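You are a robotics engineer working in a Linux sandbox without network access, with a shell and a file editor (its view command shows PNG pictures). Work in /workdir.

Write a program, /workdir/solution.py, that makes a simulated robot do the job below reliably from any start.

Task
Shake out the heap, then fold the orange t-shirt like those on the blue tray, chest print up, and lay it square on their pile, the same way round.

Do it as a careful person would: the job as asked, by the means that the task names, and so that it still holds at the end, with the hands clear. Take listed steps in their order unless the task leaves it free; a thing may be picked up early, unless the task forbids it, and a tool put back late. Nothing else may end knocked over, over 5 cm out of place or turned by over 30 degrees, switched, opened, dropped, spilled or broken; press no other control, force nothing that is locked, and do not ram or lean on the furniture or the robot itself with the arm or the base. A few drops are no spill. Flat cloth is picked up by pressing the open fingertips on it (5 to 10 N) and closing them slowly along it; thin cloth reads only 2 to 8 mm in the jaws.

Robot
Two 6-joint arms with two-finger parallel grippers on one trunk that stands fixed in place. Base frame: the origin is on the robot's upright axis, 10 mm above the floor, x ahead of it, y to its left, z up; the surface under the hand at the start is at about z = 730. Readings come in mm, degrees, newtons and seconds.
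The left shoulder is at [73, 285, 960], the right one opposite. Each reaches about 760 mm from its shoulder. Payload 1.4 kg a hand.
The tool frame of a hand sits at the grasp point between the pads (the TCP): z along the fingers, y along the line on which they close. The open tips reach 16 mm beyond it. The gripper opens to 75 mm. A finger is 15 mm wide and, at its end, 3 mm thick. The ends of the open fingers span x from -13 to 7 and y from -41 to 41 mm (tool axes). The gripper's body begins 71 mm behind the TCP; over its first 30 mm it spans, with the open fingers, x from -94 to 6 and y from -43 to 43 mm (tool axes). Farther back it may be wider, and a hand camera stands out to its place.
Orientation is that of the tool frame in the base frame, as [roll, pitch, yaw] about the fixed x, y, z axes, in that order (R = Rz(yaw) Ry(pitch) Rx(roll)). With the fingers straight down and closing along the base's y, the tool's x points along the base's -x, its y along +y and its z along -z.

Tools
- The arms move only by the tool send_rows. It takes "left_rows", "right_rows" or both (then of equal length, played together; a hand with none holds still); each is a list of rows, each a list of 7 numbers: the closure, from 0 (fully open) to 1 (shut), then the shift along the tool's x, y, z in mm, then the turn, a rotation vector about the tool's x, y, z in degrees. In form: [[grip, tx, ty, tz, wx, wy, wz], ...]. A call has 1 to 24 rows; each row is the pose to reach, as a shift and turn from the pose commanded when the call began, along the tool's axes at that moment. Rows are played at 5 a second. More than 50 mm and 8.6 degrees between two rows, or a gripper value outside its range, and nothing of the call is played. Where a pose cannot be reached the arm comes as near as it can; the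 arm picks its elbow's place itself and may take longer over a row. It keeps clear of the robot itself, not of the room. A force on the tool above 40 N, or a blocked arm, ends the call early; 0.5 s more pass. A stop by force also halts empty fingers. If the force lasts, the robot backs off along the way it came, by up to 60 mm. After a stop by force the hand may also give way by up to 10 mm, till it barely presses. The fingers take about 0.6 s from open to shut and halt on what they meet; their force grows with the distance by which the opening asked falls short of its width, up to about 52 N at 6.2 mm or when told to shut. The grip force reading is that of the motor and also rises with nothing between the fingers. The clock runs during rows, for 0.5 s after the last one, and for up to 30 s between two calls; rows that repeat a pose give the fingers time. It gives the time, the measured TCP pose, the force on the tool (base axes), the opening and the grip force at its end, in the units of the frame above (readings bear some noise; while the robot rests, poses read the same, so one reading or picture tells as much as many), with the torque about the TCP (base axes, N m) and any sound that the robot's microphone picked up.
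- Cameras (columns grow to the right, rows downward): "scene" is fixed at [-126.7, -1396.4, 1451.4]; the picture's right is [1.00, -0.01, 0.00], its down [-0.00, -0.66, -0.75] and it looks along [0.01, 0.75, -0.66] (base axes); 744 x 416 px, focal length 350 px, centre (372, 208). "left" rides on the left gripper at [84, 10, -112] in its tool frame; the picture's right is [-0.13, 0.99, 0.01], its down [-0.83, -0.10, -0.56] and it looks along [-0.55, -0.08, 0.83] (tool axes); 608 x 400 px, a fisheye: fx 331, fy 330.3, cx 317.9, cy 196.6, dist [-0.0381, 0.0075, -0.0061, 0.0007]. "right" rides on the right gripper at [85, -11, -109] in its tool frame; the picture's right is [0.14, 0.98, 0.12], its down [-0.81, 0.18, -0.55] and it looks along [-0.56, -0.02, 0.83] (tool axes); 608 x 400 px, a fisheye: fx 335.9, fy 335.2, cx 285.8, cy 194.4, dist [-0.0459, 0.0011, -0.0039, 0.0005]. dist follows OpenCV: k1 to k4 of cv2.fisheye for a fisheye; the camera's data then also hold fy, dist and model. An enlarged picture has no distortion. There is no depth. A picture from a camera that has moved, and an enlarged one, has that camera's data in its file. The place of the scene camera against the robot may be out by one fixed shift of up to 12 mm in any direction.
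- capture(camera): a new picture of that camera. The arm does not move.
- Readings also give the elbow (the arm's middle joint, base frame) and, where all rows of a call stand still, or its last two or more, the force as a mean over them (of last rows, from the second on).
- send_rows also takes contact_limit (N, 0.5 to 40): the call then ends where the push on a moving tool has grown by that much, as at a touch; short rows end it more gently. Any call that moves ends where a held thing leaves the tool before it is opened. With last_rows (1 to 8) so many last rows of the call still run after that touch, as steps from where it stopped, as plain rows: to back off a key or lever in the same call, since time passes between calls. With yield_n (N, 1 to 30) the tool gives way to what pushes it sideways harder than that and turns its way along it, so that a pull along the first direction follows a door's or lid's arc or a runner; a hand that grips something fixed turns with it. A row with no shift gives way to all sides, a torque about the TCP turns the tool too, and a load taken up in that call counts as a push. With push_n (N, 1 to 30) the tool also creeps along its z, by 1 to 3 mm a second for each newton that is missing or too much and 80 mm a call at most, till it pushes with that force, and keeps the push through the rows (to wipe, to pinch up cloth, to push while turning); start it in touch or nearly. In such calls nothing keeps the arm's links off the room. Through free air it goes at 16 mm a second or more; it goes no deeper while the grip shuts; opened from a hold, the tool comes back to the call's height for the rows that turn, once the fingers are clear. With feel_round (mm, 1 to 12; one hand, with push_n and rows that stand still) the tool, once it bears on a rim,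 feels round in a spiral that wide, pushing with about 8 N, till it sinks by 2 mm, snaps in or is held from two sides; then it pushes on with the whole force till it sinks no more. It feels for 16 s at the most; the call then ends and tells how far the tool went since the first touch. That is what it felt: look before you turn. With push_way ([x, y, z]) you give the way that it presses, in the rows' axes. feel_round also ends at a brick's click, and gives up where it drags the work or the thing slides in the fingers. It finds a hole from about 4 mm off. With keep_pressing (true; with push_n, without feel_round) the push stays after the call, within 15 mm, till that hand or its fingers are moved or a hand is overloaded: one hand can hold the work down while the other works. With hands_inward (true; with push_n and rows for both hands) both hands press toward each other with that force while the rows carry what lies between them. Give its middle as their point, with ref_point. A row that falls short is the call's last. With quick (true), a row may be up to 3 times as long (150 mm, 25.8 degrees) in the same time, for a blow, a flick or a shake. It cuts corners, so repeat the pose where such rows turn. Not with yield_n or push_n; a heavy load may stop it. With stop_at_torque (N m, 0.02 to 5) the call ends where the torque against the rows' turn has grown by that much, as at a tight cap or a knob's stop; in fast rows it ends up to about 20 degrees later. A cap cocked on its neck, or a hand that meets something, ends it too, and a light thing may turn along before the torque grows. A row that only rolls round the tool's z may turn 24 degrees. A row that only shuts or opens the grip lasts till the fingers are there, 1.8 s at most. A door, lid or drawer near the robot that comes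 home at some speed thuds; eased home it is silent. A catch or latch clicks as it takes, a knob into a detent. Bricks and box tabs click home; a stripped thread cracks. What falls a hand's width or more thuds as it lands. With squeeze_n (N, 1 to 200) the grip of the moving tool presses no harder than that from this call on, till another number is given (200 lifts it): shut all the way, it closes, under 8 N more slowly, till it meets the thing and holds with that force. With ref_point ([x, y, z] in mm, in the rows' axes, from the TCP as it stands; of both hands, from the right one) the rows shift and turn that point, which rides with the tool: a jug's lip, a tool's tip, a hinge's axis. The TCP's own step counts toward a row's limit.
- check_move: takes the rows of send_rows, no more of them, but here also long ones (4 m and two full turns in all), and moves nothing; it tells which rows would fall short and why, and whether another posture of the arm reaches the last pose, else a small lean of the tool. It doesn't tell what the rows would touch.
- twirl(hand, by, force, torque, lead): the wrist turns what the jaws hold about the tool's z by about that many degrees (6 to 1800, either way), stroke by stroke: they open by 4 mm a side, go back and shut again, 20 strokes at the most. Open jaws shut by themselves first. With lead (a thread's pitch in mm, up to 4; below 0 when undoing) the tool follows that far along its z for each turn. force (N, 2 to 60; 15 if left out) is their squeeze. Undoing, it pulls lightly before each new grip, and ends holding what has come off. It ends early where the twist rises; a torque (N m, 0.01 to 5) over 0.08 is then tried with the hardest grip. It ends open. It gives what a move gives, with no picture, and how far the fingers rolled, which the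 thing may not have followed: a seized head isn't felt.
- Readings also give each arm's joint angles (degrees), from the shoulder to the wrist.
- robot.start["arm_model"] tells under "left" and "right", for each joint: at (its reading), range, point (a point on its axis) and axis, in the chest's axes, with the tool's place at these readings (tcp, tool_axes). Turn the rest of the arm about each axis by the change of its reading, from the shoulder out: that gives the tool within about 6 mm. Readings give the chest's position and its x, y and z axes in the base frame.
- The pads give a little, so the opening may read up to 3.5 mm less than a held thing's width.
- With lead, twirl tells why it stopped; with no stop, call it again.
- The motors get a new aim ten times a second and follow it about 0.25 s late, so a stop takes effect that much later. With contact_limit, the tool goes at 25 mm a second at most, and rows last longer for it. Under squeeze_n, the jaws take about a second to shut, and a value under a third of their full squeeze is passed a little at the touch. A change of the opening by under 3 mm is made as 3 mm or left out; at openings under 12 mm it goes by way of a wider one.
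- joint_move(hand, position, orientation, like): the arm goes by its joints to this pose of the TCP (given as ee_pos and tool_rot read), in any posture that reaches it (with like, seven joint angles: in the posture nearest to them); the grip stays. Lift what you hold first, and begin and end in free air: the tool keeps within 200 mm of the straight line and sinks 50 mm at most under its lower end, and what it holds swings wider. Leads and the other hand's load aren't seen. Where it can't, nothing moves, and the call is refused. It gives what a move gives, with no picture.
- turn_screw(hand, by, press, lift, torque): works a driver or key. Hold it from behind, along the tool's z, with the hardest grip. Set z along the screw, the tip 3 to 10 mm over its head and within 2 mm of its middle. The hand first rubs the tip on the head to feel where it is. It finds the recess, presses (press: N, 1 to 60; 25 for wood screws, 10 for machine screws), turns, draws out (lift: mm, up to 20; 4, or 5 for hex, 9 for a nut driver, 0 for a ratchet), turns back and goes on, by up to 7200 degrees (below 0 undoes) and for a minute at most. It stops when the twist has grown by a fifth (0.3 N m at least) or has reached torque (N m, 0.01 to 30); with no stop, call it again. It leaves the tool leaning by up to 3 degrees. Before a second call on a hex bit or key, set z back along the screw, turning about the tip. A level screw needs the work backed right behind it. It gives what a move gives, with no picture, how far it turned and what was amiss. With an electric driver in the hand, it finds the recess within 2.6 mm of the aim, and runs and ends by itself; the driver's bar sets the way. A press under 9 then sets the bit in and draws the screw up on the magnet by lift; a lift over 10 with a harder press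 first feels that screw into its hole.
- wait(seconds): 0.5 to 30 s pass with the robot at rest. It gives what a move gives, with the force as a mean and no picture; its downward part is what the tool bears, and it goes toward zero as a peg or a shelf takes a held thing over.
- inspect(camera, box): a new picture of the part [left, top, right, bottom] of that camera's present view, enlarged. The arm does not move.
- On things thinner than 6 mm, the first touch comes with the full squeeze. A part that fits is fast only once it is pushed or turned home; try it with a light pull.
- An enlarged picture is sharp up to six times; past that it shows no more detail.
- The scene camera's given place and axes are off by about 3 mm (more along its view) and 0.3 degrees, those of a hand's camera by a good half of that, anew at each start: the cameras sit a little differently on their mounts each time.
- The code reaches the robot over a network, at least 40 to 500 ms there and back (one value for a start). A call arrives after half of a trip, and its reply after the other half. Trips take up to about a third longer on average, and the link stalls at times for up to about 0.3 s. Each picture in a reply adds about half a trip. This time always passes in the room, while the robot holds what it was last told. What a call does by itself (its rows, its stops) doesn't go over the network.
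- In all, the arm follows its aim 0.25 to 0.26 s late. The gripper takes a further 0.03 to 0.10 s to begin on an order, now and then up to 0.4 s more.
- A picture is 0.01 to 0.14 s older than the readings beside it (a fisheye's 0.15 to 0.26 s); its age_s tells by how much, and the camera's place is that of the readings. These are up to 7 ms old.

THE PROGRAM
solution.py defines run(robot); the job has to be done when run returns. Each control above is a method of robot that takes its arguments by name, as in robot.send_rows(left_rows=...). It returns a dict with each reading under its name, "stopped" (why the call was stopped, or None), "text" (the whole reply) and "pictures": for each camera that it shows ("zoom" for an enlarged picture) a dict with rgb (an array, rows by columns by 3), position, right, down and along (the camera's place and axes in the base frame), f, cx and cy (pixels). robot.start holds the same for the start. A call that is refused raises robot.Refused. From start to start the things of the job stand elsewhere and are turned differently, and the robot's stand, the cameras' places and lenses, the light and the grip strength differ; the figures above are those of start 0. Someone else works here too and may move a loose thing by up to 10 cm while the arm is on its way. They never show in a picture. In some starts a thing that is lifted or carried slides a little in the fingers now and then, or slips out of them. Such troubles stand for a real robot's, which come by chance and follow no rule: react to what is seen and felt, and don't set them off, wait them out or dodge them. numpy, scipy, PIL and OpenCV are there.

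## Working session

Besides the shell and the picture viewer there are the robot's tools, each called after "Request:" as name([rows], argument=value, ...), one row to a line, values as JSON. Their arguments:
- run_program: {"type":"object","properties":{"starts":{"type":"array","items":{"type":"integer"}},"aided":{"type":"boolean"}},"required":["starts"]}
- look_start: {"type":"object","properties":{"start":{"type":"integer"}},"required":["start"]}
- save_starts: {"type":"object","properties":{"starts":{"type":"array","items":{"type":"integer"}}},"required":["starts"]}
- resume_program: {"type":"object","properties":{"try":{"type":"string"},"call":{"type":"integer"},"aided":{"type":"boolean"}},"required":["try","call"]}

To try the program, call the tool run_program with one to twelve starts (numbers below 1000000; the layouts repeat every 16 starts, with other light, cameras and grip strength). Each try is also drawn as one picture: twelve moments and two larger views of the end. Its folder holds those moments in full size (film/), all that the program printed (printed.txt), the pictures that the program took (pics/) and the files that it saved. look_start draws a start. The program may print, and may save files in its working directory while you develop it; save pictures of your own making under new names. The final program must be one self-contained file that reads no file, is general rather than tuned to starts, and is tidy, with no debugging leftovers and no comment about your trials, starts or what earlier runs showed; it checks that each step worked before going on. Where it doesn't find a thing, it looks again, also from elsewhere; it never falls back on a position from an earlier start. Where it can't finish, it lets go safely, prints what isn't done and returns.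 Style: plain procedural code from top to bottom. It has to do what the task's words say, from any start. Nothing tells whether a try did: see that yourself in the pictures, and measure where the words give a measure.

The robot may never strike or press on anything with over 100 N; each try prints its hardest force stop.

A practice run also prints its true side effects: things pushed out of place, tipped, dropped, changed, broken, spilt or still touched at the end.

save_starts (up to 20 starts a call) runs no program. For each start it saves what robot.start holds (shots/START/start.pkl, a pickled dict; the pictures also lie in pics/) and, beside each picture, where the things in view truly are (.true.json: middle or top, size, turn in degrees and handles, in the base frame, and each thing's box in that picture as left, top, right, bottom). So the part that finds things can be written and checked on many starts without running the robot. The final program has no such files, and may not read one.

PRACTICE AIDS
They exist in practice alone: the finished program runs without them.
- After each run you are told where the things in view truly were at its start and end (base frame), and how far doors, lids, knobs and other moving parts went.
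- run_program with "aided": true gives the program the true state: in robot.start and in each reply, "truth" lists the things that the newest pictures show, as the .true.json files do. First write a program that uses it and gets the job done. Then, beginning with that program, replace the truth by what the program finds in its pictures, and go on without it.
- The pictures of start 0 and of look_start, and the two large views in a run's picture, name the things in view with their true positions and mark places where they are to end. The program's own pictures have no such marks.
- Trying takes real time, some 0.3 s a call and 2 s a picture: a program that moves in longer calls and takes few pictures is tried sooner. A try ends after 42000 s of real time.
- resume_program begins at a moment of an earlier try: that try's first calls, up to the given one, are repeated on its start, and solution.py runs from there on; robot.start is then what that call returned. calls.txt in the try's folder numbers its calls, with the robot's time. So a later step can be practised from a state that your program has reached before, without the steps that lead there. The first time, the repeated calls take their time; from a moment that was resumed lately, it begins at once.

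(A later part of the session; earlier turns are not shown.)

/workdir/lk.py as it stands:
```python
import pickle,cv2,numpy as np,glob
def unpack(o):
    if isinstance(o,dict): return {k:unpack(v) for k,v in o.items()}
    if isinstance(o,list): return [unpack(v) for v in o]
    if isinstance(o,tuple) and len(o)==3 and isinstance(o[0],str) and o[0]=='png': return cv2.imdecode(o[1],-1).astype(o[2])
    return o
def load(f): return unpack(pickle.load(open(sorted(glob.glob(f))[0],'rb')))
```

```bash
cd /workdir; cat src/b_see.py
```

```text
# ---------------------------------------------------------------- cameras

# Postures of the right arm for looking; the left arm takes their mirror images.
SURVEY = np.array([[0, -10, 88, 85, 0, 0], [0, 0, 65, 86, -20, -100], [15, 15, 50, 86, 10, -100], [-10, 25, 50, 80, 0, -90],
                   [15, 35, 55, 80, 0, -45], [10, 40, 50, 50, 10, -20], [-20, 15, 90, 60, 0, 30], [-20, 15, 50, 86, 0, 90],
                   [5, 15, 50, 86, 0, 100], [0, 0, 65, 86, 20, 100]], float)
# The view from above: x at its top, y at its left, mm a pixel, rows and columns.
MAP_X, MAP_Y, MAP_MM, MAP_SHAPE = 1100.0, 720.0, 2.0, (520, 740)
# Expected size of an arm's errors: joint offsets, sag, play, shift and lean of its foot, turn and shift of its camera.
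ARM_GUESS = np.r_[np.zeros(6), 0, 0.06, 0.03, 0.35, 0, 0, 0.2, 0, 0, 0, 0, -0.4, np.zeros(6)]
ARM_SPREAD = np.r_[0.5, 0.6, 0.6, 3, 2, 2.5, 0.01, 0.05, 0.05, 0.5, 0.7, 0.01, 0.3, 14, 8, 5, 0.3, 0.4, 0.2, 0.2, 0.2, 2, 2, 2]


def project(cam, points):
    """Pixels of points in the base frame."""
    d = np.asarray(points, float) - cam["position"]
    x, y, z = d @ cam["right"], d @ cam["down"], d @ cam["along"]
    if cam.get("model") == "fisheye":
        r = np.hypot(x, y) + 1e-9
        t = np.minimum(np.arctan2(r, z), 1.5)
        scale = t * np.polyval([*cam["dist"][::-1], 1], t * t) / r
    else:
        scale = 1 / np.maximum(z, 1e-3)
    return np.stack([cam["cx"] + cam["f"] * x * scale, cam["cy"] + cam.get("fy", cam["f"]) * y * scale], -1)


def sample(image, pixels, how=cv2.INTER_LINEAR):
    return cv2.remap(image, np.clip(pixels, -9, 9999).astype(np.float32), None, how)


def orangeness(rgb):
    level = rgb.astype(np.float32) + 4
    rest = level[..., 1:].mean(-1)
    return (level[..., 0] - rest) / (level[..., 0] + rest)


def take_view(rig, hand, box=None):
    """A picture of a hand's camera, with the arm's posture and the pixels that its shut fingers leave free."""
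    if box is None:
        cam = rig["robot"].capture(camera=hand)["pictures"][hand]
    else:
        cam = rig["robot"].inspect(camera=hand, box=[int(v) for v in box])["pictures"]["zoom"]
    p, R = read_pose(rig["reply"], hand)
    free = np.ones(cam["rgb"].shape[:2], np.uint8)
    for part in ([[8, -5, 22], [8, 5, 22], [8, 38, -71], [8, -38, -71]], [[10, -62, -62], [10, 62, -62], [10, 62, -150], [10, -62, -150]]):
        corners = p + np.array(part, float) @ R.T
        rim = np.vstack([np.linspace(a, b, 12) for a, b in zip(corners, np.roll(corners, -1, 0))])
        cv2.fillPoly(free, [np.clip(project(cam, rim), -9999, 9999).astype(np.int32)], 0)
    if box is None:
        v, u = np.indices(free.shape)
        free[np.hypot(u - cam["cx"], v - cam["cy"]) > 0.98 * cam["f"]] = 0
    free[[0, 1, -2, -1]] = free[:, [0, 1, -2, -1]] = 0
    q = read_joints(rig, hand)
    return {"hand": hand, "cam": cam, "q": q, "read": (p, R), "torque": gravity_torque(*forward(hand, q)[1:]), "free": free}


def true_camera(view, errors):
    """The camera's data corrected for the arm's errors."""
    hand, cam, (p0, R0) = view["hand"], dict(view["cam"]), view["read"]
    p, R = forward(hand, view["q"] + joint_error(errors, view["torque"]))[:2]
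    T = foot_turn(errors)
    cam["turn"] = T @ R @ turn(0, errors[18]) @ turn(1, errors[19]) @ turn(2, errors[20]) @ R0.T
    cam["position"] = FOOT[hand] + errors[13:16] + T @ (p - FOOT[hand] + R @ ((cam["position"] - p0) @ R0 + errors[21:24]))
    for axis in ("right", "down", "along"):
        cam[axis] = cam["turn"] @ cam[axis]
    return cam


def to_map(xy):
    xy = np.asarray(xy, float)
    return np.stack([MAP_Y - xy[..., 1], MAP_X - xy[..., 0]], -1) / MAP_MM


def from_map(pixels):
    pixels = np.asarray(pixels, float) * MAP_MM
    return np.stack([MAP_X - pixels[..., 1], MAP_Y - pixels[..., 0]], -1)


def at_height(xy, z):
    xy = np.asarray(xy, float)[..., :2]
    return np.concatenate([xy, np.broadcast_to(z, xy.shape[:-1])[..., None]], -1)


MAP_POINTS = from_map(np.stack(np.indices(MAP_SHAPE)[::-1], -1))


def map_polygon(corners):
    return cv2.fillPoly(np.zeros(MAP_SHAPE, np.uint8), [np.round(to_map(corners)).astype(np.int32)], 1) > 0


def grow(mask, mm):
    """Widens a mask of the view from above by so many mm, or narrows it."""
    if mm < 0:
        return ~grow(~mask, -mm)
    return cv2.distanceTransform((~mask).astype(np.uint8), cv2.DIST_L2, 5) <= mm / MAP_MM


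def largest_blob(mask):
    labels, count = ndimage.label(mask)
    return labels == 1 + np.argmax(np.bincount(labels.ravel(), minlength=2)[1:]) if count else mask


# ---------------------------------------------------------------- calibration on the table's and the tray's edges

def room_corners(room):
    near, far, right, left, yaw, z, _, tray_x, tray_y, tray_yaw, tray_width, tray_length, rim = room
    table = np.array([[near, right, z], [near, left, z], [far, left, z], [far, right, z]]) @ turn(2, yaw).T
    tray = np.array([[-1, -1, 0], [-1, 1, 0], [1, 1, 0], [1, -1, 0]]) * [tray_length / 2, tray_width / 2, 0]
    return table, tray @ turn(2, tray_yaw).T + [tray_x, tray_y, z + rim]


def room_lines(room):
    """The table's three free edges, the foot and top of its upstand, and the tray's four rims."""
    table, tray = room_corners(room)
    ends = np.vstack([table, table + [0, 0, room[6]], tray])
    return ends[[[0, 1], [1, 2], [3, 0], [2, 3], [6, 7], [8, 9], [9, 10], [10, 11], [11, 8]]]


def find_line(view, cam, kind, ends, window):
    """Two viewing rays on the straight edge that lies within so many pixels of where it is expected."""
    first, last = unit(ends - cam["position"])
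    normal = unit(np.cross(last, first))
    span = np.arccos(first @ last)
    angles = np.arange(0.06 * span, 0.94 * span, 1 / cam["f"])
    along = np.outer(np.cos(angles), first) + np.outer(np.sin(angles), np.cross(first, normal))
    if len(along) < 45:
        return None
    seen = np.flatnonzero(sample(view["free"], project(cam, cam["position"] + along)[None], cv2.INTER_NEAREST))
    if len(seen) < 45:
        return None
    along = along[seen[0]:seen[-1] + 1]
    bins = min(24, len(along) // 8)
    along = along[:len(along) // bins * bins]
    across = np.arange(-window - 2, window + 3)
    pixels = project(cam, cam["position"] + along + across[:, None, None] / cam["f"] * normal)
    usable = sample(view["free" if kind > 4 else "bare"], pixels, cv2.INTER_NEAREST)
    slope = (np.gradient(sample(view["log"], pixels), axis=0) * usable[..., None]).reshape(len(across), bins, -1, 3).mean(2)
    if kind < 3:
        edge = np.sqrt(slope.mean(-1) ** 2 + 4 * slope.var(-1)) / 0.02
    elif kind < 5:
        edge = slope.mean(-1) / (0.1 if kind == 4 else -0.1)
    else:
        outside = np.roll(sample(view["bare"], pixels, cv2.INTER_NEAREST), -3, 0).reshape(len(across), bins, -1).mean(2)
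        edge = slope @ [10, 14, -20] * outside
    edge = np.maximum(edge, 0) / (1 + np.abs(edge))
    shifts = np.arange(-window, window + 0.01, max(0.25, window / 30))
    shares = (np.arange(bins) + 0.5) / bins
    score = sum(np.interp(shifts[:, None] * (1 - s) + shifts * s, across, edge[:, j]) for j, s in enumerate(shares))
    score *= len(along) / len(seen) / bins
    i, j = np.unravel_index(np.argmax(score * (1 - 0.15 * (shifts[:, None] ** 2 + shifts ** 2) / max(window, 12) ** 2)), score.shape)
    if score[i, j] < 0.2:
        return None
    return unit(along[[0, -1]] + np.outer(shifts[[i, j]] / cam["f"], normal)) @ cam["turn"]


def line_misses(values, found):
    """How far, in pixels, the edges found lie from those of the model, and how far the model moves the hands."""
    lines, misses = room_lines(values[:13]), []
    errors = dict(zip(HANDS, values[13:].reshape(2, -1)))
    for view, kinds, rays in found:
        cam = true_camera(view, errors[view["hand"]])
        normals = unit(np.cross(lines[kinds, 0] - cam["position"], lines[kinds, 1] - cam["position"]))
        misses.append(cam["f"] * (rays @ cam["turn"].T * normals).sum(1))
    upright = np.array([0.0, 0, 100, 80, 0, 0])
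    for hand in HANDS:
        p, R = forward(hand, upright)[:2]
        misses.append((true_pose({"errors": errors}, hand, upright)[0] - p - R @ TIP) / 7)
    return np.concatenate(misses)


def find_tray(views, z):
    """Middle, yaw, width and length of the blue rim round something orange, or None."""
    guesses = []
    for view in views:
        pixels = project(view["cam"], at_height(MAP_POINTS, z + 10))
        rgb, free = sample(view["cam"]["rgb"], pixels), sample(view["free"], pixels, cv2.INTER_NEAREST) > 0
        level = np.log(cv2.blur(rgb, (3, 3)) + 6.0)
        blueness, cloth = level @ [-0.6, -0.4, 1.0], orangeness(rgb) > 0.2
        near_cloth = grow(cloth, 70) & ~cloth & free
        if near_cloth.sum() < 500:
            continue
        blue = (blueness > np.percentile(blueness[near_cloth], 30) + 0.3) & grow(cloth, 45) & free & ~cloth
        labels, _ = ndimage.label(grow(grow(grow(blue | cloth, 6), -24), 18))
        votes = np.bincount(labels[blue], minlength=2)[1:]
        blob = labels == 1 + np.argmax(votes)
        if votes.max() < 300:
            continue
        middle, sides, angle = cv2.minAreaRect(MAP_POINTS[blob].astype(np.float32))
        yaw = wrap(angle + (0 if sides[0] > sides[1] else 90), 180)
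        hidden = (grow(blob, 12) & ~blob & ~free).sum() / max((grow(blob, 12) & ~blob).sum(), 1)
        if hidden < 0.3 and 1.1 < max(sides) / min(sides) < 1.5 and length(view["cam"]["position"][:2] - middle) < 450:
            guesses.append([*middle, yaw, min(sides), max(sides)])
    return np.median(guesses, 0) if guesses else None


def calibrate(rig, views):
    """Fits the table, the tray and both arms' errors to the edges in the views; tells whether they fit."""
    tray = find_tray(views, 735.0)
    if tray is None:
        return False
    for view in views:
        view["log"] = np.log(cv2.GaussianBlur(view["cam"]["rgb"].astype(np.float32), (0, 0), 0.7) + 25)
        view["bare"] = view["free"] * cv2.erode((orangeness(view["cam"]["rgb"]) < 0.15).astype(np.uint8), np.ones((5, 5)))
    guess = np.r_[240, 1045, -600, 600, 0, 735, 70, tray, 10, ARM_GUESS, ARM_GUESS]
    spread = np.r_[30, 30, 30, 30, 5, 15, 10, 30, 30, 5, 20, 20, 2, ARM_SPREAD, ARM_SPREAD]
    values = guess.copy()
    for window in (45, 40, 30, 16, 8, 5, 3):
        found = []
        for view in views:
            cam = true_camera(view, values[13:].reshape(2, -1)[HANDS.index(view["hand"])])
            lines = [(kind, find_line(view, cam, kind, ends, window)) for kind, ends in enumerate(room_lines(values[:13]))]
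            lines = [line for line in lines if line[1] is not None]
            if lines:
                found.append((view, np.repeat([kind for kind, _ in lines], 2), np.vstack([rays for _, rays in lines])))
        misses = line_misses(values, found)
        J = np.stack([(line_misses(values + 0.01 * nudge, found) - misses) / 0.01 for nudge in np.diag(spread)], 1)
        step = np.zeros(len(values))
        for _ in range(15):
            weights = np.r_[1 / (max(window / 8, 0.6) ** 2 + (misses + J @ step)[:-6] ** 2), np.ones(6)]
            step = np.linalg.solve(J.T * weights @ J + np.eye(len(values)), -J.T @ (weights * misses) - (values - guess) / spread)
        values += step * spread
    misses = np.abs(line_misses(values, found))
    rig["errors"] = dict(zip(HANDS, values[13:].reshape(2, -1)))
    rig.update(room=values[:13], table=room_corners(values[:13])[0][:, :2], tray=np.r_[values[7:10], 1], table_z=values[5], table_yaw=values[4])
    return (misses < 1).sum() > 6 * len(views)


def survey(rig):
    """Looks at the table from many postures and calibrates on it."""
    for nudge in (0, 8, -8):
        views = []
        for q in SURVEY + [-abs(nudge), 0, 0, 0, nudge, 0]:
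            go(rig, {"left": np.r_[q * MIRROR, 1], "right": np.r_[q, 1]}, rest=1)
            views += [take_view(rig, hand) for hand in HANDS]
        if calibrate(rig, views):
            return views
    raise Trouble("the table and the blue tray were not found")
```

```bash
cd /workdir; cat src/d_find.py
```

```text
# ---------------------------------------------------------------- recognising the shirt

# Half of the flat shirt's outline in mm, across from its middle and down from the collar's tips.
HALF_OUTLINE = np.array([[0, 19], [73, 0], [95, 19], [207, 60], [362, 165], [287, 292], [242, 277], [243, 420], [243, 680], [0, 680]], float)
NECK, COLLAR, SHOULDER_SEAM, SLEEVE, CUFF, UNDERARM, CHEST_SIDE, WAIST_SIDE, HEM = range(9)
PRINT_MIDDLE, PRINT_SIZE = np.array([0.0, 193.0]), np.array([180.0, 62.0])
EDGE_WEIGHTS = np.array([1, 2, 1, 0.3, 0.3, 0.5, 1, 1, 0.2])


def outline_samples(corners):
    """Points every 10 mm along an outline, their outward normals, and the edges that they lie on."""
    steps = np.diff(corners, axis=0)
    counts = np.maximum(length(steps) // 10, 1).astype(int)
    edges = np.repeat(np.arange(len(steps)), counts)
    shares = np.concatenate([(np.arange(count) + 0.5) / count for count in counts])
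    return corners[edges] + shares[:, None] * steps[edges], unit(steps[edges, ::-1] * [1, -1]), edges


SAMPLES, NORMALS, EDGES = outline_samples(HALF_OUTLINE)


def lookup(image, xy):
    pixels = np.clip(np.round(to_map(xy)).astype(int), 0, np.array(MAP_SHAPE[::-1]) - 1)
    return image[pixels[..., 1], pixels[..., 0]]


def distance_field(mask):
    """For each place its distance outside the mask in mm, and the direction away from the mask."""
    outside, inside = (cv2.distanceTransform(m.astype(np.uint8), cv2.DIST_L2, 0) for m in (~mask, mask))
    distance = cv2.GaussianBlur(outside - inside + mask - 0.5, (0, 0), 1.5) * MAP_MM
    return np.dstack([distance, unit(-np.dstack(np.gradient(distance)))])


def placed(pose, points):
    """Where points of the flat shirt lie. A pose is the collar's place, the heading to the hem, and the side (1 or -1)."""
    pose, points = np.asarray(pose)[..., None, :], np.atleast_2d(points)
    return pose[..., :2] + points[..., 1:] * direction(pose[..., 2]) + points[..., :1] * direction(pose[..., 2] + 90 * pose[..., 3])


def unplaced(pose, xy):
    pose = np.asarray(pose)[..., None, :]
    return np.stack([((xy - pose[..., :2]) * direction(pose[..., 2] + angle * pose[..., 3])).sum(-1) for angle in (90, 0)], -1)


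def tray_corners(rig):
    return placed(rig["tray"], np.array([[-1, -1], [1, -1], [1, 1], [-1, 1]]) * rig["room"][10:12] / 2)


def matches(field, poses, points, normals, tolerance):
    """How well each point of an outline lies on the silhouette (0 to 1), where it is, and the field there."""
    xy = placed(poses, points)
    there = lookup(field, xy)
    agreement = ((placed(poses, points + normals) - xy) * there[..., 1:]).sum(-1)
    return np.exp(-0.5 * (there[..., 0] / tolerance) ** 2) * np.clip((agreement - 0.55) / 0.3, 0, 1), xy, there


def refine(field, poses, points, normals, weights, tolerances, inertia=0.3):
    """Shifts and turns the poses till the outline lies on the silhouette."""
    poses = np.array(poses, float)
    for tolerance in tolerances:
        match, xy, there = matches(field, poses, points, normals, tolerance)
        pivot = np.average(xy, -2, weights)
        arms = (xy - pivot[..., None, :]) / 150
        J = np.stack([there[..., 1], there[..., 2], arms[..., 0] * there[..., 2] - arms[..., 1] * there[..., 1]], -2)
        weighted = J * (match * weights)[..., None, :]
        step = -np.linalg.solve(weighted @ np.swapaxes(J, -1, -2) + inertia * np.eye(3), weighted @ there[..., :1])[..., 0]
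        angle, lever = np.degrees(step[..., 2] / 150), poses[..., :2] - pivot
        poses[..., :2] = pivot + step[..., :2] + length(lever)[..., None] * direction(heading(lever) + angle)
        poses[..., 2] += angle
    return poses


def flat_shirt_distances():
    """The distance outside the flat shirt's outline for every mm across from its middle and down from 300 mm above it."""
    mask = cv2.fillPoly(np.zeros((1300, 700), np.uint8), [(HALF_OUTLINE + [0, 300]).astype(np.int32)], 1)
    return cv2.distanceTransform(1 - mask, cv2.DIST_L2, 0) - cv2.distanceTransform(mask, cv2.DIST_L2, 0)


FLAT_SHIRT = flat_shirt_distances()


def outside_shirt(points, order=1):
    return ndimage.map_coordinates(FLAT_SHIRT, [points[..., 1] + 300, np.abs(points[..., 0])], order=order, mode="nearest")


def outside_print(points):
    return length(np.maximum(np.abs(points - PRINT_MIDDLE) - PRINT_SIZE / 2, 0))


def far_edge(rim):
    """Heading and distance of the long straight edge that faces away from the robot."""
    headings = np.arange(-30.0, 30.1, 1)
    reach = direction(headings) @ rim.T
    offsets = reach.max(1)[:, None] - np.arange(0, 70, 3)
    gaps = reach[:, None] - offsets[..., None]
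    i, j = np.unravel_index(np.argmax((np.exp(-(gaps / 9) ** 2) - 0.5 * (gaps > 15)).sum(-1)), offsets.shape)
    return np.array([headings[i], offsets[i, j]])


def beyond(fold, xy):
    return xy @ direction(fold[0]) - fold[1]


def mirrored(fold, xy):
    return xy - 2 * beyond(fold, xy)[..., None] * direction(fold[0])


def trust(sight, points):
    """Cloth lies less flat near the ends by which it was held."""
    return np.clip(np.minimum(*(length(points - end) for end in sight["ends"])) / 200, 0.25, 1)


def misfits(rig, sight, rim, pose, fold, outline, order=1):
    """For a shirt with one fold: how far off the silhouette's rim and the print lie, and how far the shirt sticks out of the silhouette."""
    off_rim = np.maximum(np.minimum(*(outside_shirt(unplaced(pose, xy), order) for xy in (rim, mirrored(fold, rim)))), beyond(fold, rim))
    ink = sight["print"][60::max(len(sight["print"]) // max(len(rim) // 15, 1), 15)]
    off_print = np.minimum(*(outside_print(unplaced(pose, xy)) for xy in (ink, mirrored(fold, ink))))
    xy = placed(pose, outline)
    xy = np.where(beyond(fold, xy)[..., None] > 0, mirrored(fold, xy), xy)
    seen = on_table(rig, *np.moveaxis(np.maximum(table_coordinates(rig, xy), [8, rig["room"][2] + 8]), -1, 0))[..., :2]
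    outside = ndimage.map_coordinates(sight["field"][..., 0], np.moveaxis(to_map(seen), -1, 0)[::-1], order=order, mode="nearest")
    return np.concatenate([trust(sight, rim) * off_rim, off_print, trust(sight, xy) * np.maximum(outside - 0.3 * length(seen - xy), 0)], -1)


def fit_shirt(rig, sight):
    """Explains the silhouette as the flat shirt with one fold along the far edge.
    Returns the poses of its two halves and the share of the silhouette that fits."""
    rim, fold = sight["rim"], sight["fold"]
    grid = np.meshgrid(fold[0] + np.arange(90, 271, 7.5), np.arange(-340, 321, 20), np.arange(-140, 141, 20))
    turns, depths, shifts = (values.ravel() for values in grid)
    along = direction(fold[0] + 90)
    middles = np.outer(fold[1] - depths, direction(fold[0])) + np.outer(sight["ends"].mean(0) @ along + shifts, along)
    poses = np.c_[middles - 320 * direction(turns), turns, np.ones(len(turns))]
    outline = np.vstack([SAMPLES[::2], SAMPLES[::2] * [-1, 1]])
    costs = np.log1p((misfits(rig, sight, rim[::4], poses, fold, outline[::3], 0) / 20) ** 2).sum(-1)
    fits = []
    for _ in range(6):
        start = poses[np.argmin(costs)]
        costs[length((poses - start) * [1, 1, 5, 0]) < 90] = np.inf
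        fits.append(optimize.least_squares(lambda x: misfits(rig, sight, rim, np.r_[x[:3], 1], x[3:], outline), np.r_[start[:3], fold],
                                           x_scale=[5, 5, 1, 1, 5], loss="cauchy", f_scale=10, max_nfev=25, diff_step=1e-4))
    best = min(fits, key=lambda fit: fit.cost)
    pose, fold = best.x[:3], best.x[3:]
    share = np.average(np.abs(best.fun[:len(rim)]) < 14 * trust(sight, rim), weights=trust(sight, rim) ** 2 * (beyond(fold, rim) < -30) + 1e-6)
    return np.array([[*pose, 1], [*mirrored(fold, pose[:2]), 2 * fold[0] + 180 - pose[2], -1]]), share - (best.fun[len(rim):] > 14).mean()


def fit_side(rig, sight, pose):
    """The pose that fits one side of the shirt best, and how well each of its edges shows in the silhouette."""
    field, top = sight["field"].copy(), grow(map_polygon(rig["table"]), -6)
    field[~top, 1:] = 0
    pose = refine(field, pose, SAMPLES, NORMALS, EDGE_WEIGHTS[EDGES], (20, 15, 12, 10, 8, 8))
    match, xy, _ = matches(field, pose, SAMPLES, NORMALS, 14)
    return pose, ndimage.mean(np.where(lookup(top, xy), match, 0.6), EDGES, range(len(EDGE_WEIGHTS)))


def locate_tray(rig, views):
    """Brings the tray's pose up to date, by the place where its outline has blue inside and none outside."""
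    rgb = from_above(rig, views, rig["room"][12])[0]
    blueness = np.log(cv2.blur(rgb, (2, 2)) + 6.0) @ [-0.6, -0.4, 1.0]
    region = grow(map_polygon(tray_corners(rig)), 120) & map_polygon(rig["table"]) & rgb.any(-1) & (orangeness(rgb) < 0.1)
    blue = np.interp(blueness, np.percentile(blueness[region], [60, 95]), [-1, 1]) * (orangeness(rgb) < 0.1) * rgb.any(-1)
    points, normals, _ = outline_samples(unplaced(rig["tray"], tray_corners(rig))[[0, 1, 2, 3, 0]])
    for step, count in ((10.0, 12), (3.0, 5), (1.0, 4)):
        field, steps = ndimage.gaussian_filter(blue, max(step / 4, 1)), np.arange(-count, count + 1) * step
        poses = rig["tray"] + np.stack(np.meshgrid(steps, steps, steps / 3.5, 0), -1).reshape(-1, 4)
        inner, outer = (lookup(field, placed(poses, points + out * (1 + 0.8 * step) * normals)) for out in (-1, 1))
        rig["tray"] = poses[np.argmax((inner - outer).sum(-1))]


def find_print(rgb, mask):
    """The points of the dark blue print on orange cloth."""
    tint = cv2.GaussianBlur(orangeness(rgb), (0, 0), 0.7)
    return MAP_POINTS[grow(mask & rgb.any(-1), -10) & (tint < 0.62 * np.median(tint[mask]))]


def look_at_table(rig):
    """The loose shirt's silhouette, the part of it that can be pinched, its rim, its far edge and the ends of that."""
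    views = look(rig)
    rgb, cloth = from_above(rig, views, 7.0)
    table, tray = map_polygon(rig["table"]), map_polygon(tray_corners(rig))
    shirt = largest_blob(grow(grow(cloth & ~grow(tray, -4) & grow(table, 15), -4), 4))
    free = grow(shirt, -10 * min(rig["misses"], 4)) & grow(table, -5) & ~grow(tray, 5)
    if free.sum() < 100:
        raise Trouble("the loose shirt is not in sight")
    rim = from_map(max(cv2.findContours(shirt.astype(np.uint8), cv2.RETR_EXTERNAL, cv2.CHAIN_APPROX_NONE)[0], key=len)[::5, 0])
    rim = rim[lookup(grow(table, -8), rim)]
    fold = far_edge(rim)
    ends = rim[np.argmax(rim @ direction(fold[0] + np.array([65, -65])).T, 0)]
    return {"views": views, "rgb": rgb, "shirt": shirt, "free": free, "field": distance_field(shirt), "rim": rim, "fold": fold, "ends": ends,
            "print": find_print(rgb, shirt)}


def measure(mask, way):
    """The pose of a folded shirt whose collar points against the heading way, its size, and its two sides every 10 mm."""
    points = MAP_POINTS[mask]
    pose = np.r_[points.mean(0), way, 1]
    for _ in range(4):
        across, down = unplaced(pose, points).T
        top, bottom = np.percentile(down, [0.05, 99.5])
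        stations = np.arange(top + 65, max(bottom - 25, top + 120), 10)
        slices = np.digitize(down, stations)
        sides = np.array([extreme(across, slices, range(1, len(stations))) for extreme in (ndimage.minimum, ndimage.maximum)])
        slope, middle = np.polyfit(stations[1:] - 5 - top, sides.mean(0), 1)
        pose = np.r_[placed(pose, [middle, top])[0], pose[2] + np.degrees(slope), 1]
    width = np.median(sides[1] - sides[0])
    return {"pose": pose, "length": bottom - top, "width": width, "sides": sides, "fill": len(points) * MAP_MM ** 2 / (bottom - top - 20) / max(width, 1)}


def find_pile(rig, views, heights=(20.0, 42.0)):
    """The pile's size and pose; its collar is at the end that is less square."""
    low, high = (from_above(rig, views, height)[1] for height in heights)
    mask = largest_blob(grow(grow(low & high & map_polygon(tray_corners(rig)), -4), 4))
    if mask.sum() < 5000:
        raise Trouble("the pile on the tray is not in sight")
    way = rig["tray"][2]
    down = MAP_POINTS[mask] @ direction(way)
    return measure(mask, way if (down < down.min() + 25).sum() < (down > down.max() - 25).sum() else way + 180)


def spot_on_shirt(sight, pose, point):
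    """Where a point of the flat shirt lies, going by the outline round it."""
    weights = np.exp(-(length(SAMPLES - point) / 130) ** 2)
    return placed(refine(sight["field"], pose, SAMPLES, NORMALS, weights, (20, 14, 10, 8), inertia=1.0), point)[0]


def shows_print(sight, pose):
    return (outside_print(unplaced(pose, sight["print"])) < 25).sum() > max(120, 0.6 * len(sight["print"]))


def tip_spot(rig, sight, score, inset=27.0):
    """A spot just inside the cloth's point of highest score, and the heading in which that tip points."""
    points = MAP_POINTS[sight["free"]]
    tip = points[np.argmax(score[sight["free"]])]
    out = unit(tip - points[length(points - tip) < 80].mean(0))
    depth, along = np.maximum(table_coordinates(rig, tip - inset * out), [20, rig["room"][2] + 20])
    return np.r_[on_table(rig, depth, along)[:2], heading(out)]


def out_of_reach(hand, xy):
    return np.maximum(length(xy - FOOT[hand][:2]) - 650, 0)


def end_spot(rig, sight, way):
    return tip_spot(rig, sight, MAP_POINTS @ direction(way) - 3 * out_of_reach("left" if wrap(way) > 0 else "right", MAP_POINTS))


def pointedness(sight):
    """A score that is highest at narrow tips within the right hand's reach."""
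    return -ndimage.gaussian_filter(sight["shirt"] * 1.0, 20) - out_of_reach("right", MAP_POINTS) / 20


def side_grips(rig, sight, halves, targets):
    """Two spots that can be pinched without catching cloth from elsewhere, as near as may be to the targets on one side of the shirt.
    Returns how far off they are, the spots, their places on the flat shirt, and the pose of that side."""
    spots = MAP_POINTS[sight["free"] & grow(sight["shirt"], -16) & grow(map_polygon(rig["table"]), -18)]
    if not len(spots):
        raise Trouble("no cloth lies free to be pinched")
    too_far = [3 * out_of_reach(hand, spots) for hand in HANDS]
    choices = []
    for side, order in itertools.product((1, -1), (1, -1)):
        poses = halves * [1, 1, 1, side]
        layers = unplaced(poses, spots)
        outside = outside_shirt(layers)
        caught = outside <= np.maximum(outside.min(0), 42)
        costs = np.array([(caught * length((layers - target) * [1, 1.4])).max(0) for target in targets]) + too_far[::order]
        best = np.argmin(costs, 1)
        half = np.argmin(outside[:, best], 0)
        crossing = 2 * max(order * np.diff(spots[best, 1])[0], 0)
        choices.append((costs.min(1).sum() + crossing, spots[best], layers[half, best], poses[half[0]]))
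    return min(choices, key=lambda choice: choice[0])
```

```bash
cd /workdir; cat src/e_unfold.py src/g_main.py src/dev.py src/dev2.py src/dev3.py
```

```text
# ---------------------------------------------------------------- shaking out

# A shoulder and the hem's corner below it, on the flat shirt.
SIDE_GRIPS = np.array([[200.0, 80.0], [205.0, 658.0]])
# The hands' way with the hanging shirt: share of the distance from the table's near edge, and height.
SHAKE = ((1, 580), (1, 480), (1, 600), (0.9, 480), (0.7, 590), (0.45, 575), (0.2, 560), (0.05, 545), (0, 520))
BRING = ((1, 580), (0.85, 580), (0.55, 575), (0.25, 560), (0.05, 545), (0, 520))
LAY = ((0, 480), (0, 425), (0, 360), (0, 290), (0.03, 220), (0.12, 160), (0.26, 110), (0.42, 70), (0.58, 45), (0.74, 30), (0.88, 28),
       (0.97, 28), (1, 26))


def left_end(rig):
    """How far to the left the shirt may lie."""
    return min(table_coordinates(rig, tray_corners(rig))[:, 1].min() - 25, 200)


def shake_with_one_hand(rig, spot):
    """Lifts the shirt clear of the table by one spot, shakes it and lays it down lengthwise."""
    spot = at_height(spot, rig["table_z"] + 3)[None]
    top = 1570 - rig["table_z"]
    first, last = np.array([[75.0, -550]]), np.array([[360.0, min(left_end(rig), 120) - 20]])
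    while length(on_table(rig, *last[0]) - FOOT["right"]) > 735:
        last -= [8, 3]
    high, low = (on_table(rig, 150, [-450], height) for height in (top, top - 125))
    above, touching, down = (on_table(rig, *(first + share * (last - first)).T, height) for share, height in ((0, top - 110), (0.2, 590), (1, 25)))
    path = route(spot, (spot + up(60), 70), (at_height(0.6 * spot + 0.4 * high, spot[:, 2] + 330), 130), (low - up(100), 130), (high, 80),
                 (low, 130), (high, 130), (low, 130), (high, 130), (above, 65), (touching, 70), (down, 110))
    ridges = heading(path - FOOT["right"]) - np.interp(path[..., 2], [1000, 1500], [0, 80])
    plan = plan_carry(rig, ["right"], path, ridges, grip_firmness=0.06)
    pinch(rig, plan)
    set_down(rig, plan)


def abreast(rig, depth, height, span, shift):
    """Places for the left and the right hand, side by side over the free part of the table."""
    return on_table(rig, depth, (rig["room"][2] + left_end(rig)) / 2 + shift + np.array([span, -span]) / 2, height)


def swing(start, goal, shares):
    """Rows for two hands that turn the line between them rather than shorten it."""
    shares = np.asarray(shares)[:, None]
    a, b = start[0] - start[1], goal[0] - goal[1]
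    spans = length(a[:2]) + shares * (length(b[:2]) - length(a[:2]))
    lines = np.c_[direction(heading(a) + shares[:, 0] * wrap(heading(b) - heading(a))) * spans, a[2] + shares * (b[2] - a[2])]
    middles = start.mean(0) + shares * (goal.mean(0) - start.mean(0))
    return np.stack([middles + lines / 2, middles - lines / 2], 1)


def lift_and_stretch(rig, spots, ridges, expected, raised, shift):
    """Lifts the shirt by two spots and parts the hands till it is taut; returns their attitudes and the distance that keeps it so."""
    spots = at_height(spots, rig["table_z"] + 3)
    span = min(length(spots[0] - spots[1]), 720)
    path = swing(spots, abreast(rig, 100, 0, span, shift), [0, 0, 0.1, 0.25, 0.45, 0.65, 0.85, 1])
    path = path + np.array([0, 0.1, 0.27, 0.45, 0.63, 0.8, 0.92, 1])[:, None, None] * at_height(np.zeros((2, 2)), 580 + raised)
    lines = np.unwrap(heading(path[:, 0] - path[:, 1]), period=360)[[*range(8), 7], None]
    span = np.clip(expected + 65, span + 65, span + 140)
    path = np.vstack([path, [abreast(rig, 100, 580 + raised, span, shift)]])
    plan = plan_carry(rig, HANDS, path, lines + wrap(ridges - lines[0], 180) * np.linspace(1, 0, len(path))[:, None], grip_firmness=0.1)
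    pinch(rig, plan)
    while True:
        follow(rig, plan, slice(5, -4))
        reached = length((fingertips(rig, "left") - fingertips(rig, "right"))[:2])
        if span - reached > 28 or span > 830:
            return plan["angles"][-5], reached - 0.3 * (span - reached)
        span += 90
        path = np.array([abreast(rig, 100, 580 + raised, span - less, shift) for less in (90, 0)])
        plan = plan_carry(rig, HANDS, path, lines[-1], held=plan["angles"][-5])


def shake_with_both_hands(rig, spots, ridges, expected=700.0, hem=(0, 0), reach=668.0, depth=510.0, way=SHAKE):
    """Shakes the shirt out by two spots, lowers it past the table's near edge and draws it up over that, away from the robot.
    A hand at the hem is held a little higher, so that the collar hangs flat."""
    order = np.argsort(-spots[:, 1])
    spots, ridges, hem = spots[order], np.broadcast_to(ridges, 2)[order], np.array(hem)[order]
    raised, shift = 45.0 * hem, 25.0 * (hem[0] - hem[1])
    held, span = lift_and_stretch(rig, spots, ridges, expected, raised, shift)
    near, far = np.maximum(200 - abreast(rig, 0, 0, span, shift)[:, 0], -40), np.full(2, depth)
    for _ in range(60):
        near += 2 * (length((abreast(rig, near, 0, span, shift) - FEET)[:, :2]) < 215)
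        far -= 4 * (length((abreast(rig, far, 0, span, shift) - FEET)[:, :2]) > reach)
    far = np.minimum(far, far.min() + 50)
    path = [abreast(rig, near + share * (100 - near), height + raised, span, shift) for share, height in way]
    path += [abreast(rig, near + share * (far - near), height + raised * (1 - share), span, shift) for share, height in LAY]
    set_down(rig, plan_carry(rig, HANDS, np.array(path), rig["table_yaw"] + 90, held=held), 4)


FAR_GRIPS = np.array([[5.0, 60.0], [18.0, 658.0]])


def shake_again(rig, sight, state, width):
    """Makes the shake that suits how the shirt lies, and tells how it should lie then:
    in a long "bunch", "spread" from two hands, or on its front with the far side "folded" in."""
    rig["shakes"] = rig["shakes"] + 1 if state in ("spread", "folded") else 0
    if 0 < rig["shakes"] < 9:
        halves, share = fit_shirt(rig, sight)
        off, spots, places, pose = side_grips(rig, sight, halves, SIDE_GRIPS)
        pose, shown = fit_side(rig, sight, pose)
        note("FIT", round(share, 2), round(off), places.ravel(), pose, (shown * 100).round(), len(sight["print"]), shows_print(sight, pose))
        if off < 45 and shows_print(sight, pose) and lies_flat(shown):
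            places = FAR_GRIPS + [width / 2, 0]
            spots = np.array([spot_on_shirt(sight, pose, place) for place in places])
            shake_with_both_hands(rig, spots, pose[2], length(places[1] - places[0]), (0, 1), 725, 478.0, BRING)
            return "folded"
        if off < 330 and (share > 0.58 or shows_print(sight, pose)):
            shake_with_both_hands(rig, spots, heading(spots[1] - spots[0]), length(places[1] - places[0]), (0, 1), 700)
            return "spread"
        corner = tip_spot(rig, sight, pointedness(sight) - np.interp(beyond(sight["fold"], MAP_POINTS), [-500, -150, -100], [0, 0.25, 1]))
        ends = np.array([end_spot(rig, sight, sight["fold"][0] + angle) for angle in (75, -75)])
        apart = length((ends - corner)[:, :2])
        best = np.argmin(np.abs(apart - 480) + [0, 100 * out_of_reach("left", corner[:2])])
        if apart[best] > 280:
            spots = np.array([corner, ends[best]])
            shake_with_both_hands(rig, spots, spots[:, 2], apart[best] + 30)
            return "spread"
    way = rig["table_yaw"] + 63
    if state == "bunch":
        spots = np.array([end_spot(rig, sight, way), end_spot(rig, sight, way + 180)])
        if length(spots[0, :2] - spots[1, :2]) > 540 - 30 * rig["bunches"]:
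            shake_with_both_hands(rig, spots, spots[:, 2])
            return "spread"
    rig["bunches"] = rig["bunches"] + 1 if state == "bunch" else 0
    shake_with_one_hand(rig, end_spot(rig, sight, way + 180) if state == "bunch" else tip_spot(rig, sight, pointedness(sight)))
    return "bunch"


def lies_flat(shown):
    """Whether the collar, the shoulder and the side show where they should in the silhouette."""
    return shown[[NECK, COLLAR, SHOULDER_SEAM]].mean() > 0.5 and shown[[CHEST_SIDE, WAIST_SIDE]].mean() > 0.6 and shown[[SLEEVE, CUFF, UNDERARM]].mean() > 0.25


def far_fold(sight, pose):
    """How far the folded far side lies from the shirt's middle, at the shoulder and at the hem, and how crooked it is."""
    across, down = unplaced(pose, MAP_POINTS[sight["shirt"]]).T
    stations = np.arange(70, 650, 20)
    edge = -ndimage.minimum(across, np.digitize(down, stations), range(1, len(stations)))
    line = np.polyfit(stations[1:] - 10, edge, 1)
    return np.polyval(line, [60, 665]), np.abs(edge - np.polyval(line, stations[1:] - 10)).max()


# ---------------------------------------------------------------- the job

def is_neat(shape, size):
    """Whether a folded shirt has this length and width, straight sides and full corners."""
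    note("NEAT", shape["pose"], round(shape["length"]), round(shape["width"]), round(shape["fill"], 3), shape["sides"][:, ::4].round().ravel())
    sides = shape["sides"]
    return (abs(shape["length"] - size[0]) < 0.06 * size[0] and abs(shape["width"] - size[1]) < 20 and np.ptp(sides) < size[1] + 26
            and np.abs(sides - np.median(sides, 1)[:, None]).max() < 14 and shape["fill"] > 0.92)


def next_step(rig, state, way, size):
    """Checks how the last step came out and makes the next one. Returns the state that should follow and the heading from collar to hem."""
    sight = look_at_table(rig)
    if state == "folded":
        pose, shown = fit_side(rig, sight, side_grips(rig, sight, fit_shirt(rig, sight)[0], SIDE_GRIPS)[3])
        far, crooked = far_fold(sight, pose)
        note("FAR", pose, (shown * 100).round(), far, crooked, len(sight["print"]))
        if lies_flat(shown) and len(sight["print"]) < 100 and np.abs(far - size[1] / 2).max() < FAR_TOLERANCE and crooked < 0.6 * FAR_TOLERANCE:
            fold_near_side(rig, sight, pose, size[1] + 0.4 * (far.mean() - size[1] / 2) - far)
            return "strip", pose[2]
    if state == "strip":
        strip = measure(sight["shirt"], way)
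        grips = near_side_grips(strip)
        if not is_neat(strip, (HALF_OUTLINE[-1, 1], size[1])):
            shake_with_both_hands(rig, grips, way, length(grips[0] - grips[1]), (0, 1), 700)
            return "spread", None
        if table_coordinates(rig, grips)[:, 0].max() > 100:
            pull_nearer(rig, strip)
            return "strip", way
        fold_in_half(rig, strip)
        return "packet", way
    if state == "packet":
        if is_neat(measure(sight["shirt"], 90), size):
            sight, pile = bring_tray_in_reach(rig)
            lay_on_pile(rig, measure(sight["shirt"], 90), pile)
            return "laid", pile
    return shake_again(rig, sight, state, size[1]), None


FAR_TOLERANCE = 24


def job(rig, state="heap", way=None):
    pile = find_pile(rig, look(rig))
    size = pile["length"], pile["width"] - 4
    note("PILE", pile["pose"], size)
    for _ in range(STEPS):
        try:
            note("STATE", state, way, rig["tray_home"])
            state, way = next_step(rig, state, way, size)
            rig["misses"] = 0
        except Trouble as trouble:
            note("TROUBLE", trouble)
            rig["misses"] += 1
            if rig["misses"] > 1 or any(holds(rig, hand) and fingertips(rig, hand)[2] > rig["table_z"] + 40 for hand in HANDS):
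                state = "heap"
            let_go_safely(rig)
        if state == "laid" or out_of_time():
            break
    look(rig)
    put_tray_back(rig)


STEPS = 16


def run(robot):
    rig = new_rig(robot)
    if robot.start["clock"] > 1:
        return resume(rig)
    hold_still(rig)
    survey(rig)
    keep("rig", rig)
    job(rig)


import pickle, time, os, traceback
np.set_printoptions(precision=1, suppress=True, linewidth=200)
LOG = []


def note(*a):
    with open("log.txt", "a") as f:
        print(*a, file=f)


def pack(o):
    if isinstance(o, dict):
        return {k: 0 if k == "field" else (("png", cv2.imencode(".png", v.astype(np.uint8))[1], v.dtype) if k in ("rgb", "free", "shirt", "cloth") else pack(v)) for k, v in o.items() if k not in ("robot", "log", "bare")}
    if isinstance(o, list):
        return [pack(v) for v in o]
    return o


def keep(tag, o):
    pickle.dump(pack(o), open(f"k{len(LOG):02d}_{tag}.pkl", "wb"))
    LOG.append(tag)


class Spy:
    def __init__(s, robot):
        s.r, s.start, s.Refused, s.truth, s.t0, s.clock = robot, robot.start, robot.Refused, {}, time.time(), robot.start.get("clock", 0)
        s.calls = 0

    def __getattr__(s, name):
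        def call(**kw):
            t = time.time()
            r = getattr(s.r, name)(**kw)
            seen = set()
            s.calls += 1
            for thing in r.get("truth") or []:
                n = thing["name"] + ("2" if thing["name"] in seen else "")
                seen.add(n)
                s.truth[n] = thing
            if name in ("send_rows", "wait"):
                n = max([len(kw.get(h + "_rows", [])) for h in HANDS])
                note(f"[{r['clock']:.1f} +{r['clock'] - s.clock:.1f} w{time.time() - t:.0f}/{time.time() - s.t0:.0f}] {name} n{n} {'Q' if kw.get('quick') else ''}", r["stopped"] or "",
                     *[f"{h[0]}: {np.array(r[h + '_ee_pos'])} F{np.array(r[h + '_ft_force'])} g{r[h + '_grip_width']}/{r[h + '_grasp_force']}" for h in HANDS if h + "_rows" in kw])
                extra = [l for l in r["text"].splitlines() if not l.startswith(("left_", "right_", "clock", "chest", "truth")) and "joints allow" not in l]
                if extra:
                    note("    TEXT", " | ".join(extra)[:600])
                s.clock = r["clock"]
            return r
        return call


def new_rig(robot):
    rig = {"robot": Spy(robot), "reply": robot.start, "misses": 0, "bunches": 0, "shakes": 0, "tray_home": None}
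    rig["aim"] = {hand: np.r_[read_joints(rig, hand), 1 - robot.start[hand + "_grip_width"] / 75] for hand in HANDS}
    SCENE.append(robot.start["pictures"].get("scene"))
    return rig


def which_start(robot):
    for n in range(16):
        if np.allclose(pickle.load(open(f"/workdir/shots/{n}/start.pkl", "rb"))["left_ee_pos"], robot.start["left_ee_pos"], atol=0.6):
            return n


def look(rig):
    views, zooms = [], []
    for k, q in enumerate(OVERVIEW):
        travel(rig, {"left": np.r_[q * MIRROR, 1], "right": np.r_[q, 1]}, rest=1)
        views += [take_view(rig, hand) for hand in HANDS]
        zooms += [take_view(rig, hand, [150, 0, 450, 300]) for hand in HANDS]
    side = scene_zoom(rig, (480, -30, 760), 600)
    locate_tray(rig, views)
    keep("look", dict(views=views, zooms=zooms, side=side, tray=rig["tray"], truth=dict(rig["robot"].truth)))
    note("LOOK", len(LOG) - 1)
    note("TRAY", rig["tray"], "calls", rig["robot"].calls)
    return views


T0, LIMIT = time.time(), 95


def out_of_time():
    return time.time() - T0 > LIMIT * 60 or os.path.exists("/workdir/ctl/stop")


def scene_zoom(rig, at, radius):
    cam = SCENE[0]
    (u, v), r = project(cam, np.array(at, float)), radius * cam["f"] / length(np.array(at) - cam["position"])
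    h, w = cam["rgb"].shape[:2]
    try:
        return rig["robot"].inspect(camera="scene", box=[int(max(u - r, 0)), int(max(v - r * 0.7, 0)), int(min(u + r, w)), int(min(v + r * 0.7, h))])["pictures"]["zoom"]
    except Exception as e:
        note("zoom", e)


def snap(rig, tag, cams=()):
    tips = np.array([fingertips(rig, h) for h in HANDS])
    pics = [scene_zoom(rig, tips.mean(0) - [0, 0, (tips[:, 2].mean() - rig["table_z"]) / 2], 450)] + [rig["robot"].capture(camera=c)["pictures"][c] for c in cams]
    keep("snap_" + tag, dict(pics=pics, truth=dict(rig["robot"].truth), tips=tips))
    note("SNAP", len(LOG) - 1, tag, tips.ravel())


SCENE = []
SNAPS = {"lay_on_pile": (7, 11, 21, -11, -6), "fold_in_half": (-14, -6), "fold_near_side": (-6,)}
plain_plan_carry, plain_set_down = plan_carry, set_down


def caller():
    return [f.name for f in traceback.extract_stack() if f.name not in ("carry", "plan_carry", "set_down", "caller")][-1]


def plan_carry(rig, *a, **k):
    try:
        p = plain_plan_carry(rig, *a, **k)
    except Trouble as e:
        v = e.__traceback__.tb_next.tb_frame.f_locals
        m = margins(rig, v["hands"], v["path"], v["angles"])
        note("NOPLAN", caller(), v["room"].round(), m.argmin(-1), v["path"][4].ravel(), v["angles"][4].ravel())
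        raise
    room = margins(rig, p["hands"], p["path"], p["angles"])
    if len(p["path"]) > 11:
        note("PLAN", caller(), len(p["path"]), room.min().round(), *np.unravel_index(room.argmin(), room.shape), p["path"][4].ravel(), p["angles"][4].ravel(), p["path"][-5].ravel(), p["angles"][-5].ravel())
    return p


def set_down(rig, plan, first=5, *a, **k):
    for stop in SNAPS.get(caller(), ()):
        stop %= len(plan["path"])
        follow(rig, plan, slice(first, stop))
        snap(rig, caller(), HANDS)
        first = stop
    plain_set_down(rig, plan, first, *a, **k)


FAR_TOLERANCE = 45
strict_is_neat = is_neat


def is_neat(shape, size):
    note("STRICT", strict_is_neat(shape, size))
    return abs(shape["length"] - size[0]) < 80 and abs(shape["width"] - size[1]) < 60


def resume(rig):
    old = pickle.load(open(f"/workdir/runs/{RESUME['run']}/k00_rig.pkl", "rb"))
    rig.update({k: old[k] for k in ("errors", "room", "table", "tray", "table_z", "table_yaw")})
    SCENE[0] = pickle.load(open(f"/workdir/shots/{int(RESUME['run'].split('start')[1]) % 16}/start.pkl", "rb"))["pictures"]["scene"]
    for hand in HANDS:
        if rig["aim"][hand][6] > 0.75:
            rig["aim"][hand][6] = 1
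    if RESUME.get("slid"):
        rig["tray_home"] = rig["tray"]
    keep("rig", rig)
    hold_still(rig)
    job(rig, RESUME["state"], RESUME.get("way"))


RESUME = dict(run="012_start4", state="packet", way=90)
STEPS = 1
```

```bash
cd /workdir; ls runs/018_start4 | head -40; cat sn.py; cat vw.py; cat tl.py; cat tp.py; cat prog.py; grep -n "SNAP\|PLAN\|LOOK\|NEAT\|PILE" runs/018_start4/log.txt | cut -c1-250
```

```text
calls.txt
film
film.png
k00_rig.pkl
k01_look.pkl
k02_look.pkl
k03_look.pkl
k04_look.pkl
k05_snap_lay_on_pile.pkl
k06_snap_lay_on_pile.pkl
k07_snap_lay_on_pile.pkl
k08_snap_lay_on_pile.pkl
k09_snap_lay_on_pile.pkl
k10_look.pkl
k11_look.pkl
k12_look.pkl
log.txt
pics
printed.txt
solution.py
"""sn.py run cols w h n:k[:i] ..."""
import sys
from lk import *
from mont import mont
ims=[]
for a in sys.argv[5:]:
    n,k,*i=a.split(':');s=load(f'runs/{sys.argv[1]}_start{n}/k{int(k):02d}_*.pkl')
    for j,p in enumerate(s.get('pics') or [s['side']]):
        if p is not None and (not i or str(j) in i[0]):
            im=p['rgb'][...,::-1].copy();cv2.putText(im,f'{n}:{k}',(3,22),0,.8,(0,255,255),2);ims.append(im)
mont(ims,'v/m.jpg',int(sys.argv[2]),int(sys.argv[4]),int(sys.argv[3]))
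"""vw.py run starts cols mm [k numbers]: looks of real runs from above, with true corners and the pinches that followed"""
import sys,re
from hires import *
from mont import mont
run,starts,cols,mm=sys.argv[1],sys.argv[2].split(','),int(sys.argv[3]),float(sys.argv[4]);want=sys.argv[5:]
box=eval(S.os.environ.get('BOX','(150,820,-680,260)'));ims=[]
px=lambda p:(int((box[3]-p[1])/mm),int((box[1]-p[0])/mm))
for n in starts:
    d=f'runs/{run}_start{n}';rig=load(d+'/k00_rig.pkl');log=open(d+'/log.txt').read()
    for f in sorted(glob.glob(d+'/k*_look.pkl')):
        i=int(re.search(r'/k(\d+)',f)[1])
        if want and str(i) not in want and f'{n}:{i}' not in want:continue
        k=load(f);im=hires(k,rig,box,mm/2,float(S.os.environ.get('H',5)));im=cv2.resize(im,None,fx=.5,fy=.5,interpolation=cv2.INTER_AREA)
        t=k['truth'].get('orange t-shirt')
        if t and 'own_corners' in t:
            for p,c in zip(t['own_corners']+[t['neck']],[(0,0,255),(0,255,255),(0,255,0),(255,255,0),(255,0,255)]):cv2.circle(im,px(p),4,c,1)
        m=re.search(rf'LOOK {i}\n(?:(?!LOOK).)*?PLAN (\w+)[^\[]*\[([^\]]*)\]',log,re.S)
        if m:
            for p in np.array(m[2].split(),float).reshape(-1,3):cv2.drawMarker(im,px(p),(255,255,255),0,9,1)
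        cv2.putText(im,f'{n}:{i} {m[1] if m else ""}',(3,12),0,.45,(0,255,255),1);ims.append(im)
mont(ims,'v/m.jpg',cols,*ims[0].shape[:2])
from prog import *
rig=rig_of('runs/012_start4')
def carry(rig,path,ridges,leans=0.0,*a,**k):
    global P,K;P=S.plan_carry(rig,S.HANDS,path,ridges,leans,sweeps=a[1]);K=dict(edges=a[1]*0)
S.carry=carry
packet=dict(pose=np.r_[419.8,-295.5,100.5,1],length=339,sides=np.array([[-130.],[133]]));pile=dict(pose=np.r_[S.placed([515.9,238.5,-8.7,1],[0,165])[0],172,1],length=342)
S.lay_on_pile(rig,packet,pile)
def gap(k,j,sh):
    b=[S.arm_balls(h,S.motor_joints(rig,h,P['path'][r,i]+sh*S.at_height(K['edges'][i],0),S.attitude(*P['angles'][r,i]))) for i,(h,r) in enumerate(zip(S.HANDS,(k,j)))]
    g=S.length(b[0][:,None]-b[1][None])-S.BALL_RADII-S.BALL_RADII[:,None];a=np.unravel_index(g.argmin(),g.shape)
    return int(g.min()),*map(int,a),b[0][a[0]],b[1][a[1]]
for k in range(len(P["path"])-1):print(k,P["path"][k].ravel(),P["angles"][k].ravel(),gap(k,k,0)[:3],gap(k+1,k,0)[0])
from prog import *
import pickle,itertools
def carry(rig,path,ridges,leans,n,sweeps,**k):
    try:
        p=S.plan_carry(rig,S.HANDS,path,ridges,leans,sweeps=sweeps);m=S.margins(rig,S.HANDS,p['path'],p['angles'])
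        res.append([m[:,:80].min(),5*m[:,80:].min(),-np.abs(S.wrap(p['angles'][4,:,0]-np.broadcast_to(ridges,path.shape[:2])[0],180)).max()])
    except S.Trouble:res.append([-99]*3)
S.carry=carry
rigs=[pickle.load(open(f'v/rig{n}.pkl','rb')) for n in (1,3,5,6,7,10)]
for hd,S.GOAL in itertools.product((90,84,78),(-195,-160)):
  out=[]
  for rig in rigs:
    res=[];rig['tray']=np.r_[rig['room'][7:10],1]
    h=min(hd,rig['table_yaw']+90)
    c=S.on_table(rig,150,rig['room'][2]+20);c[0]=max(c[0],400-300*np.cos(np.radians(h)));strip=dict(pose=np.r_[c[:2],h,1],length=662,sides=np.array([[-131.]*9,[131.]*9]))
    S.fold_in_half(rig,strip)
    c=c[:2]+(S.GOAL-92-rig['room'][2]-20)*S.direction(h)
    pile=dict(pose=np.r_[S.placed([510,250,-12,1],[0,171])[0],168,1],length=342)
    for S.SPLAY,S.INSET in ((0,25),(45,35),(90,40)):
        strip.update(pose=np.r_[c+[12,0],h+5,1],length=335);S.lay_on_pile(rig,strip,pile)
    out.append(res)
  print(hd,S.GOAL,np.min(out,0).round().astype(int).tolist(),np.median(out,0).round().astype(int).tolist())
import types,numpy as np
from lk import *
np.set_printoptions(precision=0,suppress=True,linewidth=200)
S=types.ModuleType('S')
for p in 'a_arm b_see c_hand d_find e_unfold f_fold'.split():exec(compile(open(f'/workdir/src/{p}.py').read(),p,'exec'),S.__dict__)
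def rig_of(d):
    r=load(d+'/k*_rig.pkl');r['misses']=0;r['tray']=np.r_[r['room'][7:10],1];return r
5:LOOK 1
7:PILE [677.9 378.  188.9   1. ] (np.float64(341.9928578529521), np.float64(265.9104193839936))
13:LOOK 2
15:NEAT [ 420.  -295.5  100.5    1. ] 339 270 1.011 [-129. -131. -135. -136. -138. -138.  133.  131.  130.  134.  138.  139.]
21:LOOK 3
23:PLAN push_tray 27 9.0 26 0 [623.2 551.1 732.6] [  9.1  35.9 -15. ] [664.5 386.2 732.6] [-7.2 27.8  1.3]
32:LOOK 4
34:PLAN lay_on_pile 37 5.0 1 95 [ 312.2 -244.1  735.6  501.5 -209.5  735.6] [-48.4  31.8  11.8  53.6  32.   12. ] [664.5 320.7 806.6 630.9 131.2 806.6] [-116.1  -30.     2.2  -52.1   16.1   46.8]
38:SNAP 5 lay_on_pile [ 307.5 -203.6  843.3  493.7 -167.3  839.9]
40:SNAP 6 lay_on_pile [ 280.   -58.5 1071.8  461.7  -24.8 1071.7]
42:SNAP 7 lay_on_pile [ 329.2  375.  1086.9  298.4  194.3 1087. ]
44:SNAP 8 lay_on_pile [419.3 359.8 945.6 386.7 178.  955. ]
46:SNAP 9 lay_on_pile [610.3 327.9 807.3 571.9 152.5 810.9]
52:LOOK 10
58:LOOK 11
60:PLAN push_tray 28 10.0 4 0 [565.5  43.8 732.6] [-11.9  24.   15. ] [640.9 204.7 732.6] [ 5.6 23.  -0.9]
69:LOOK 12
```

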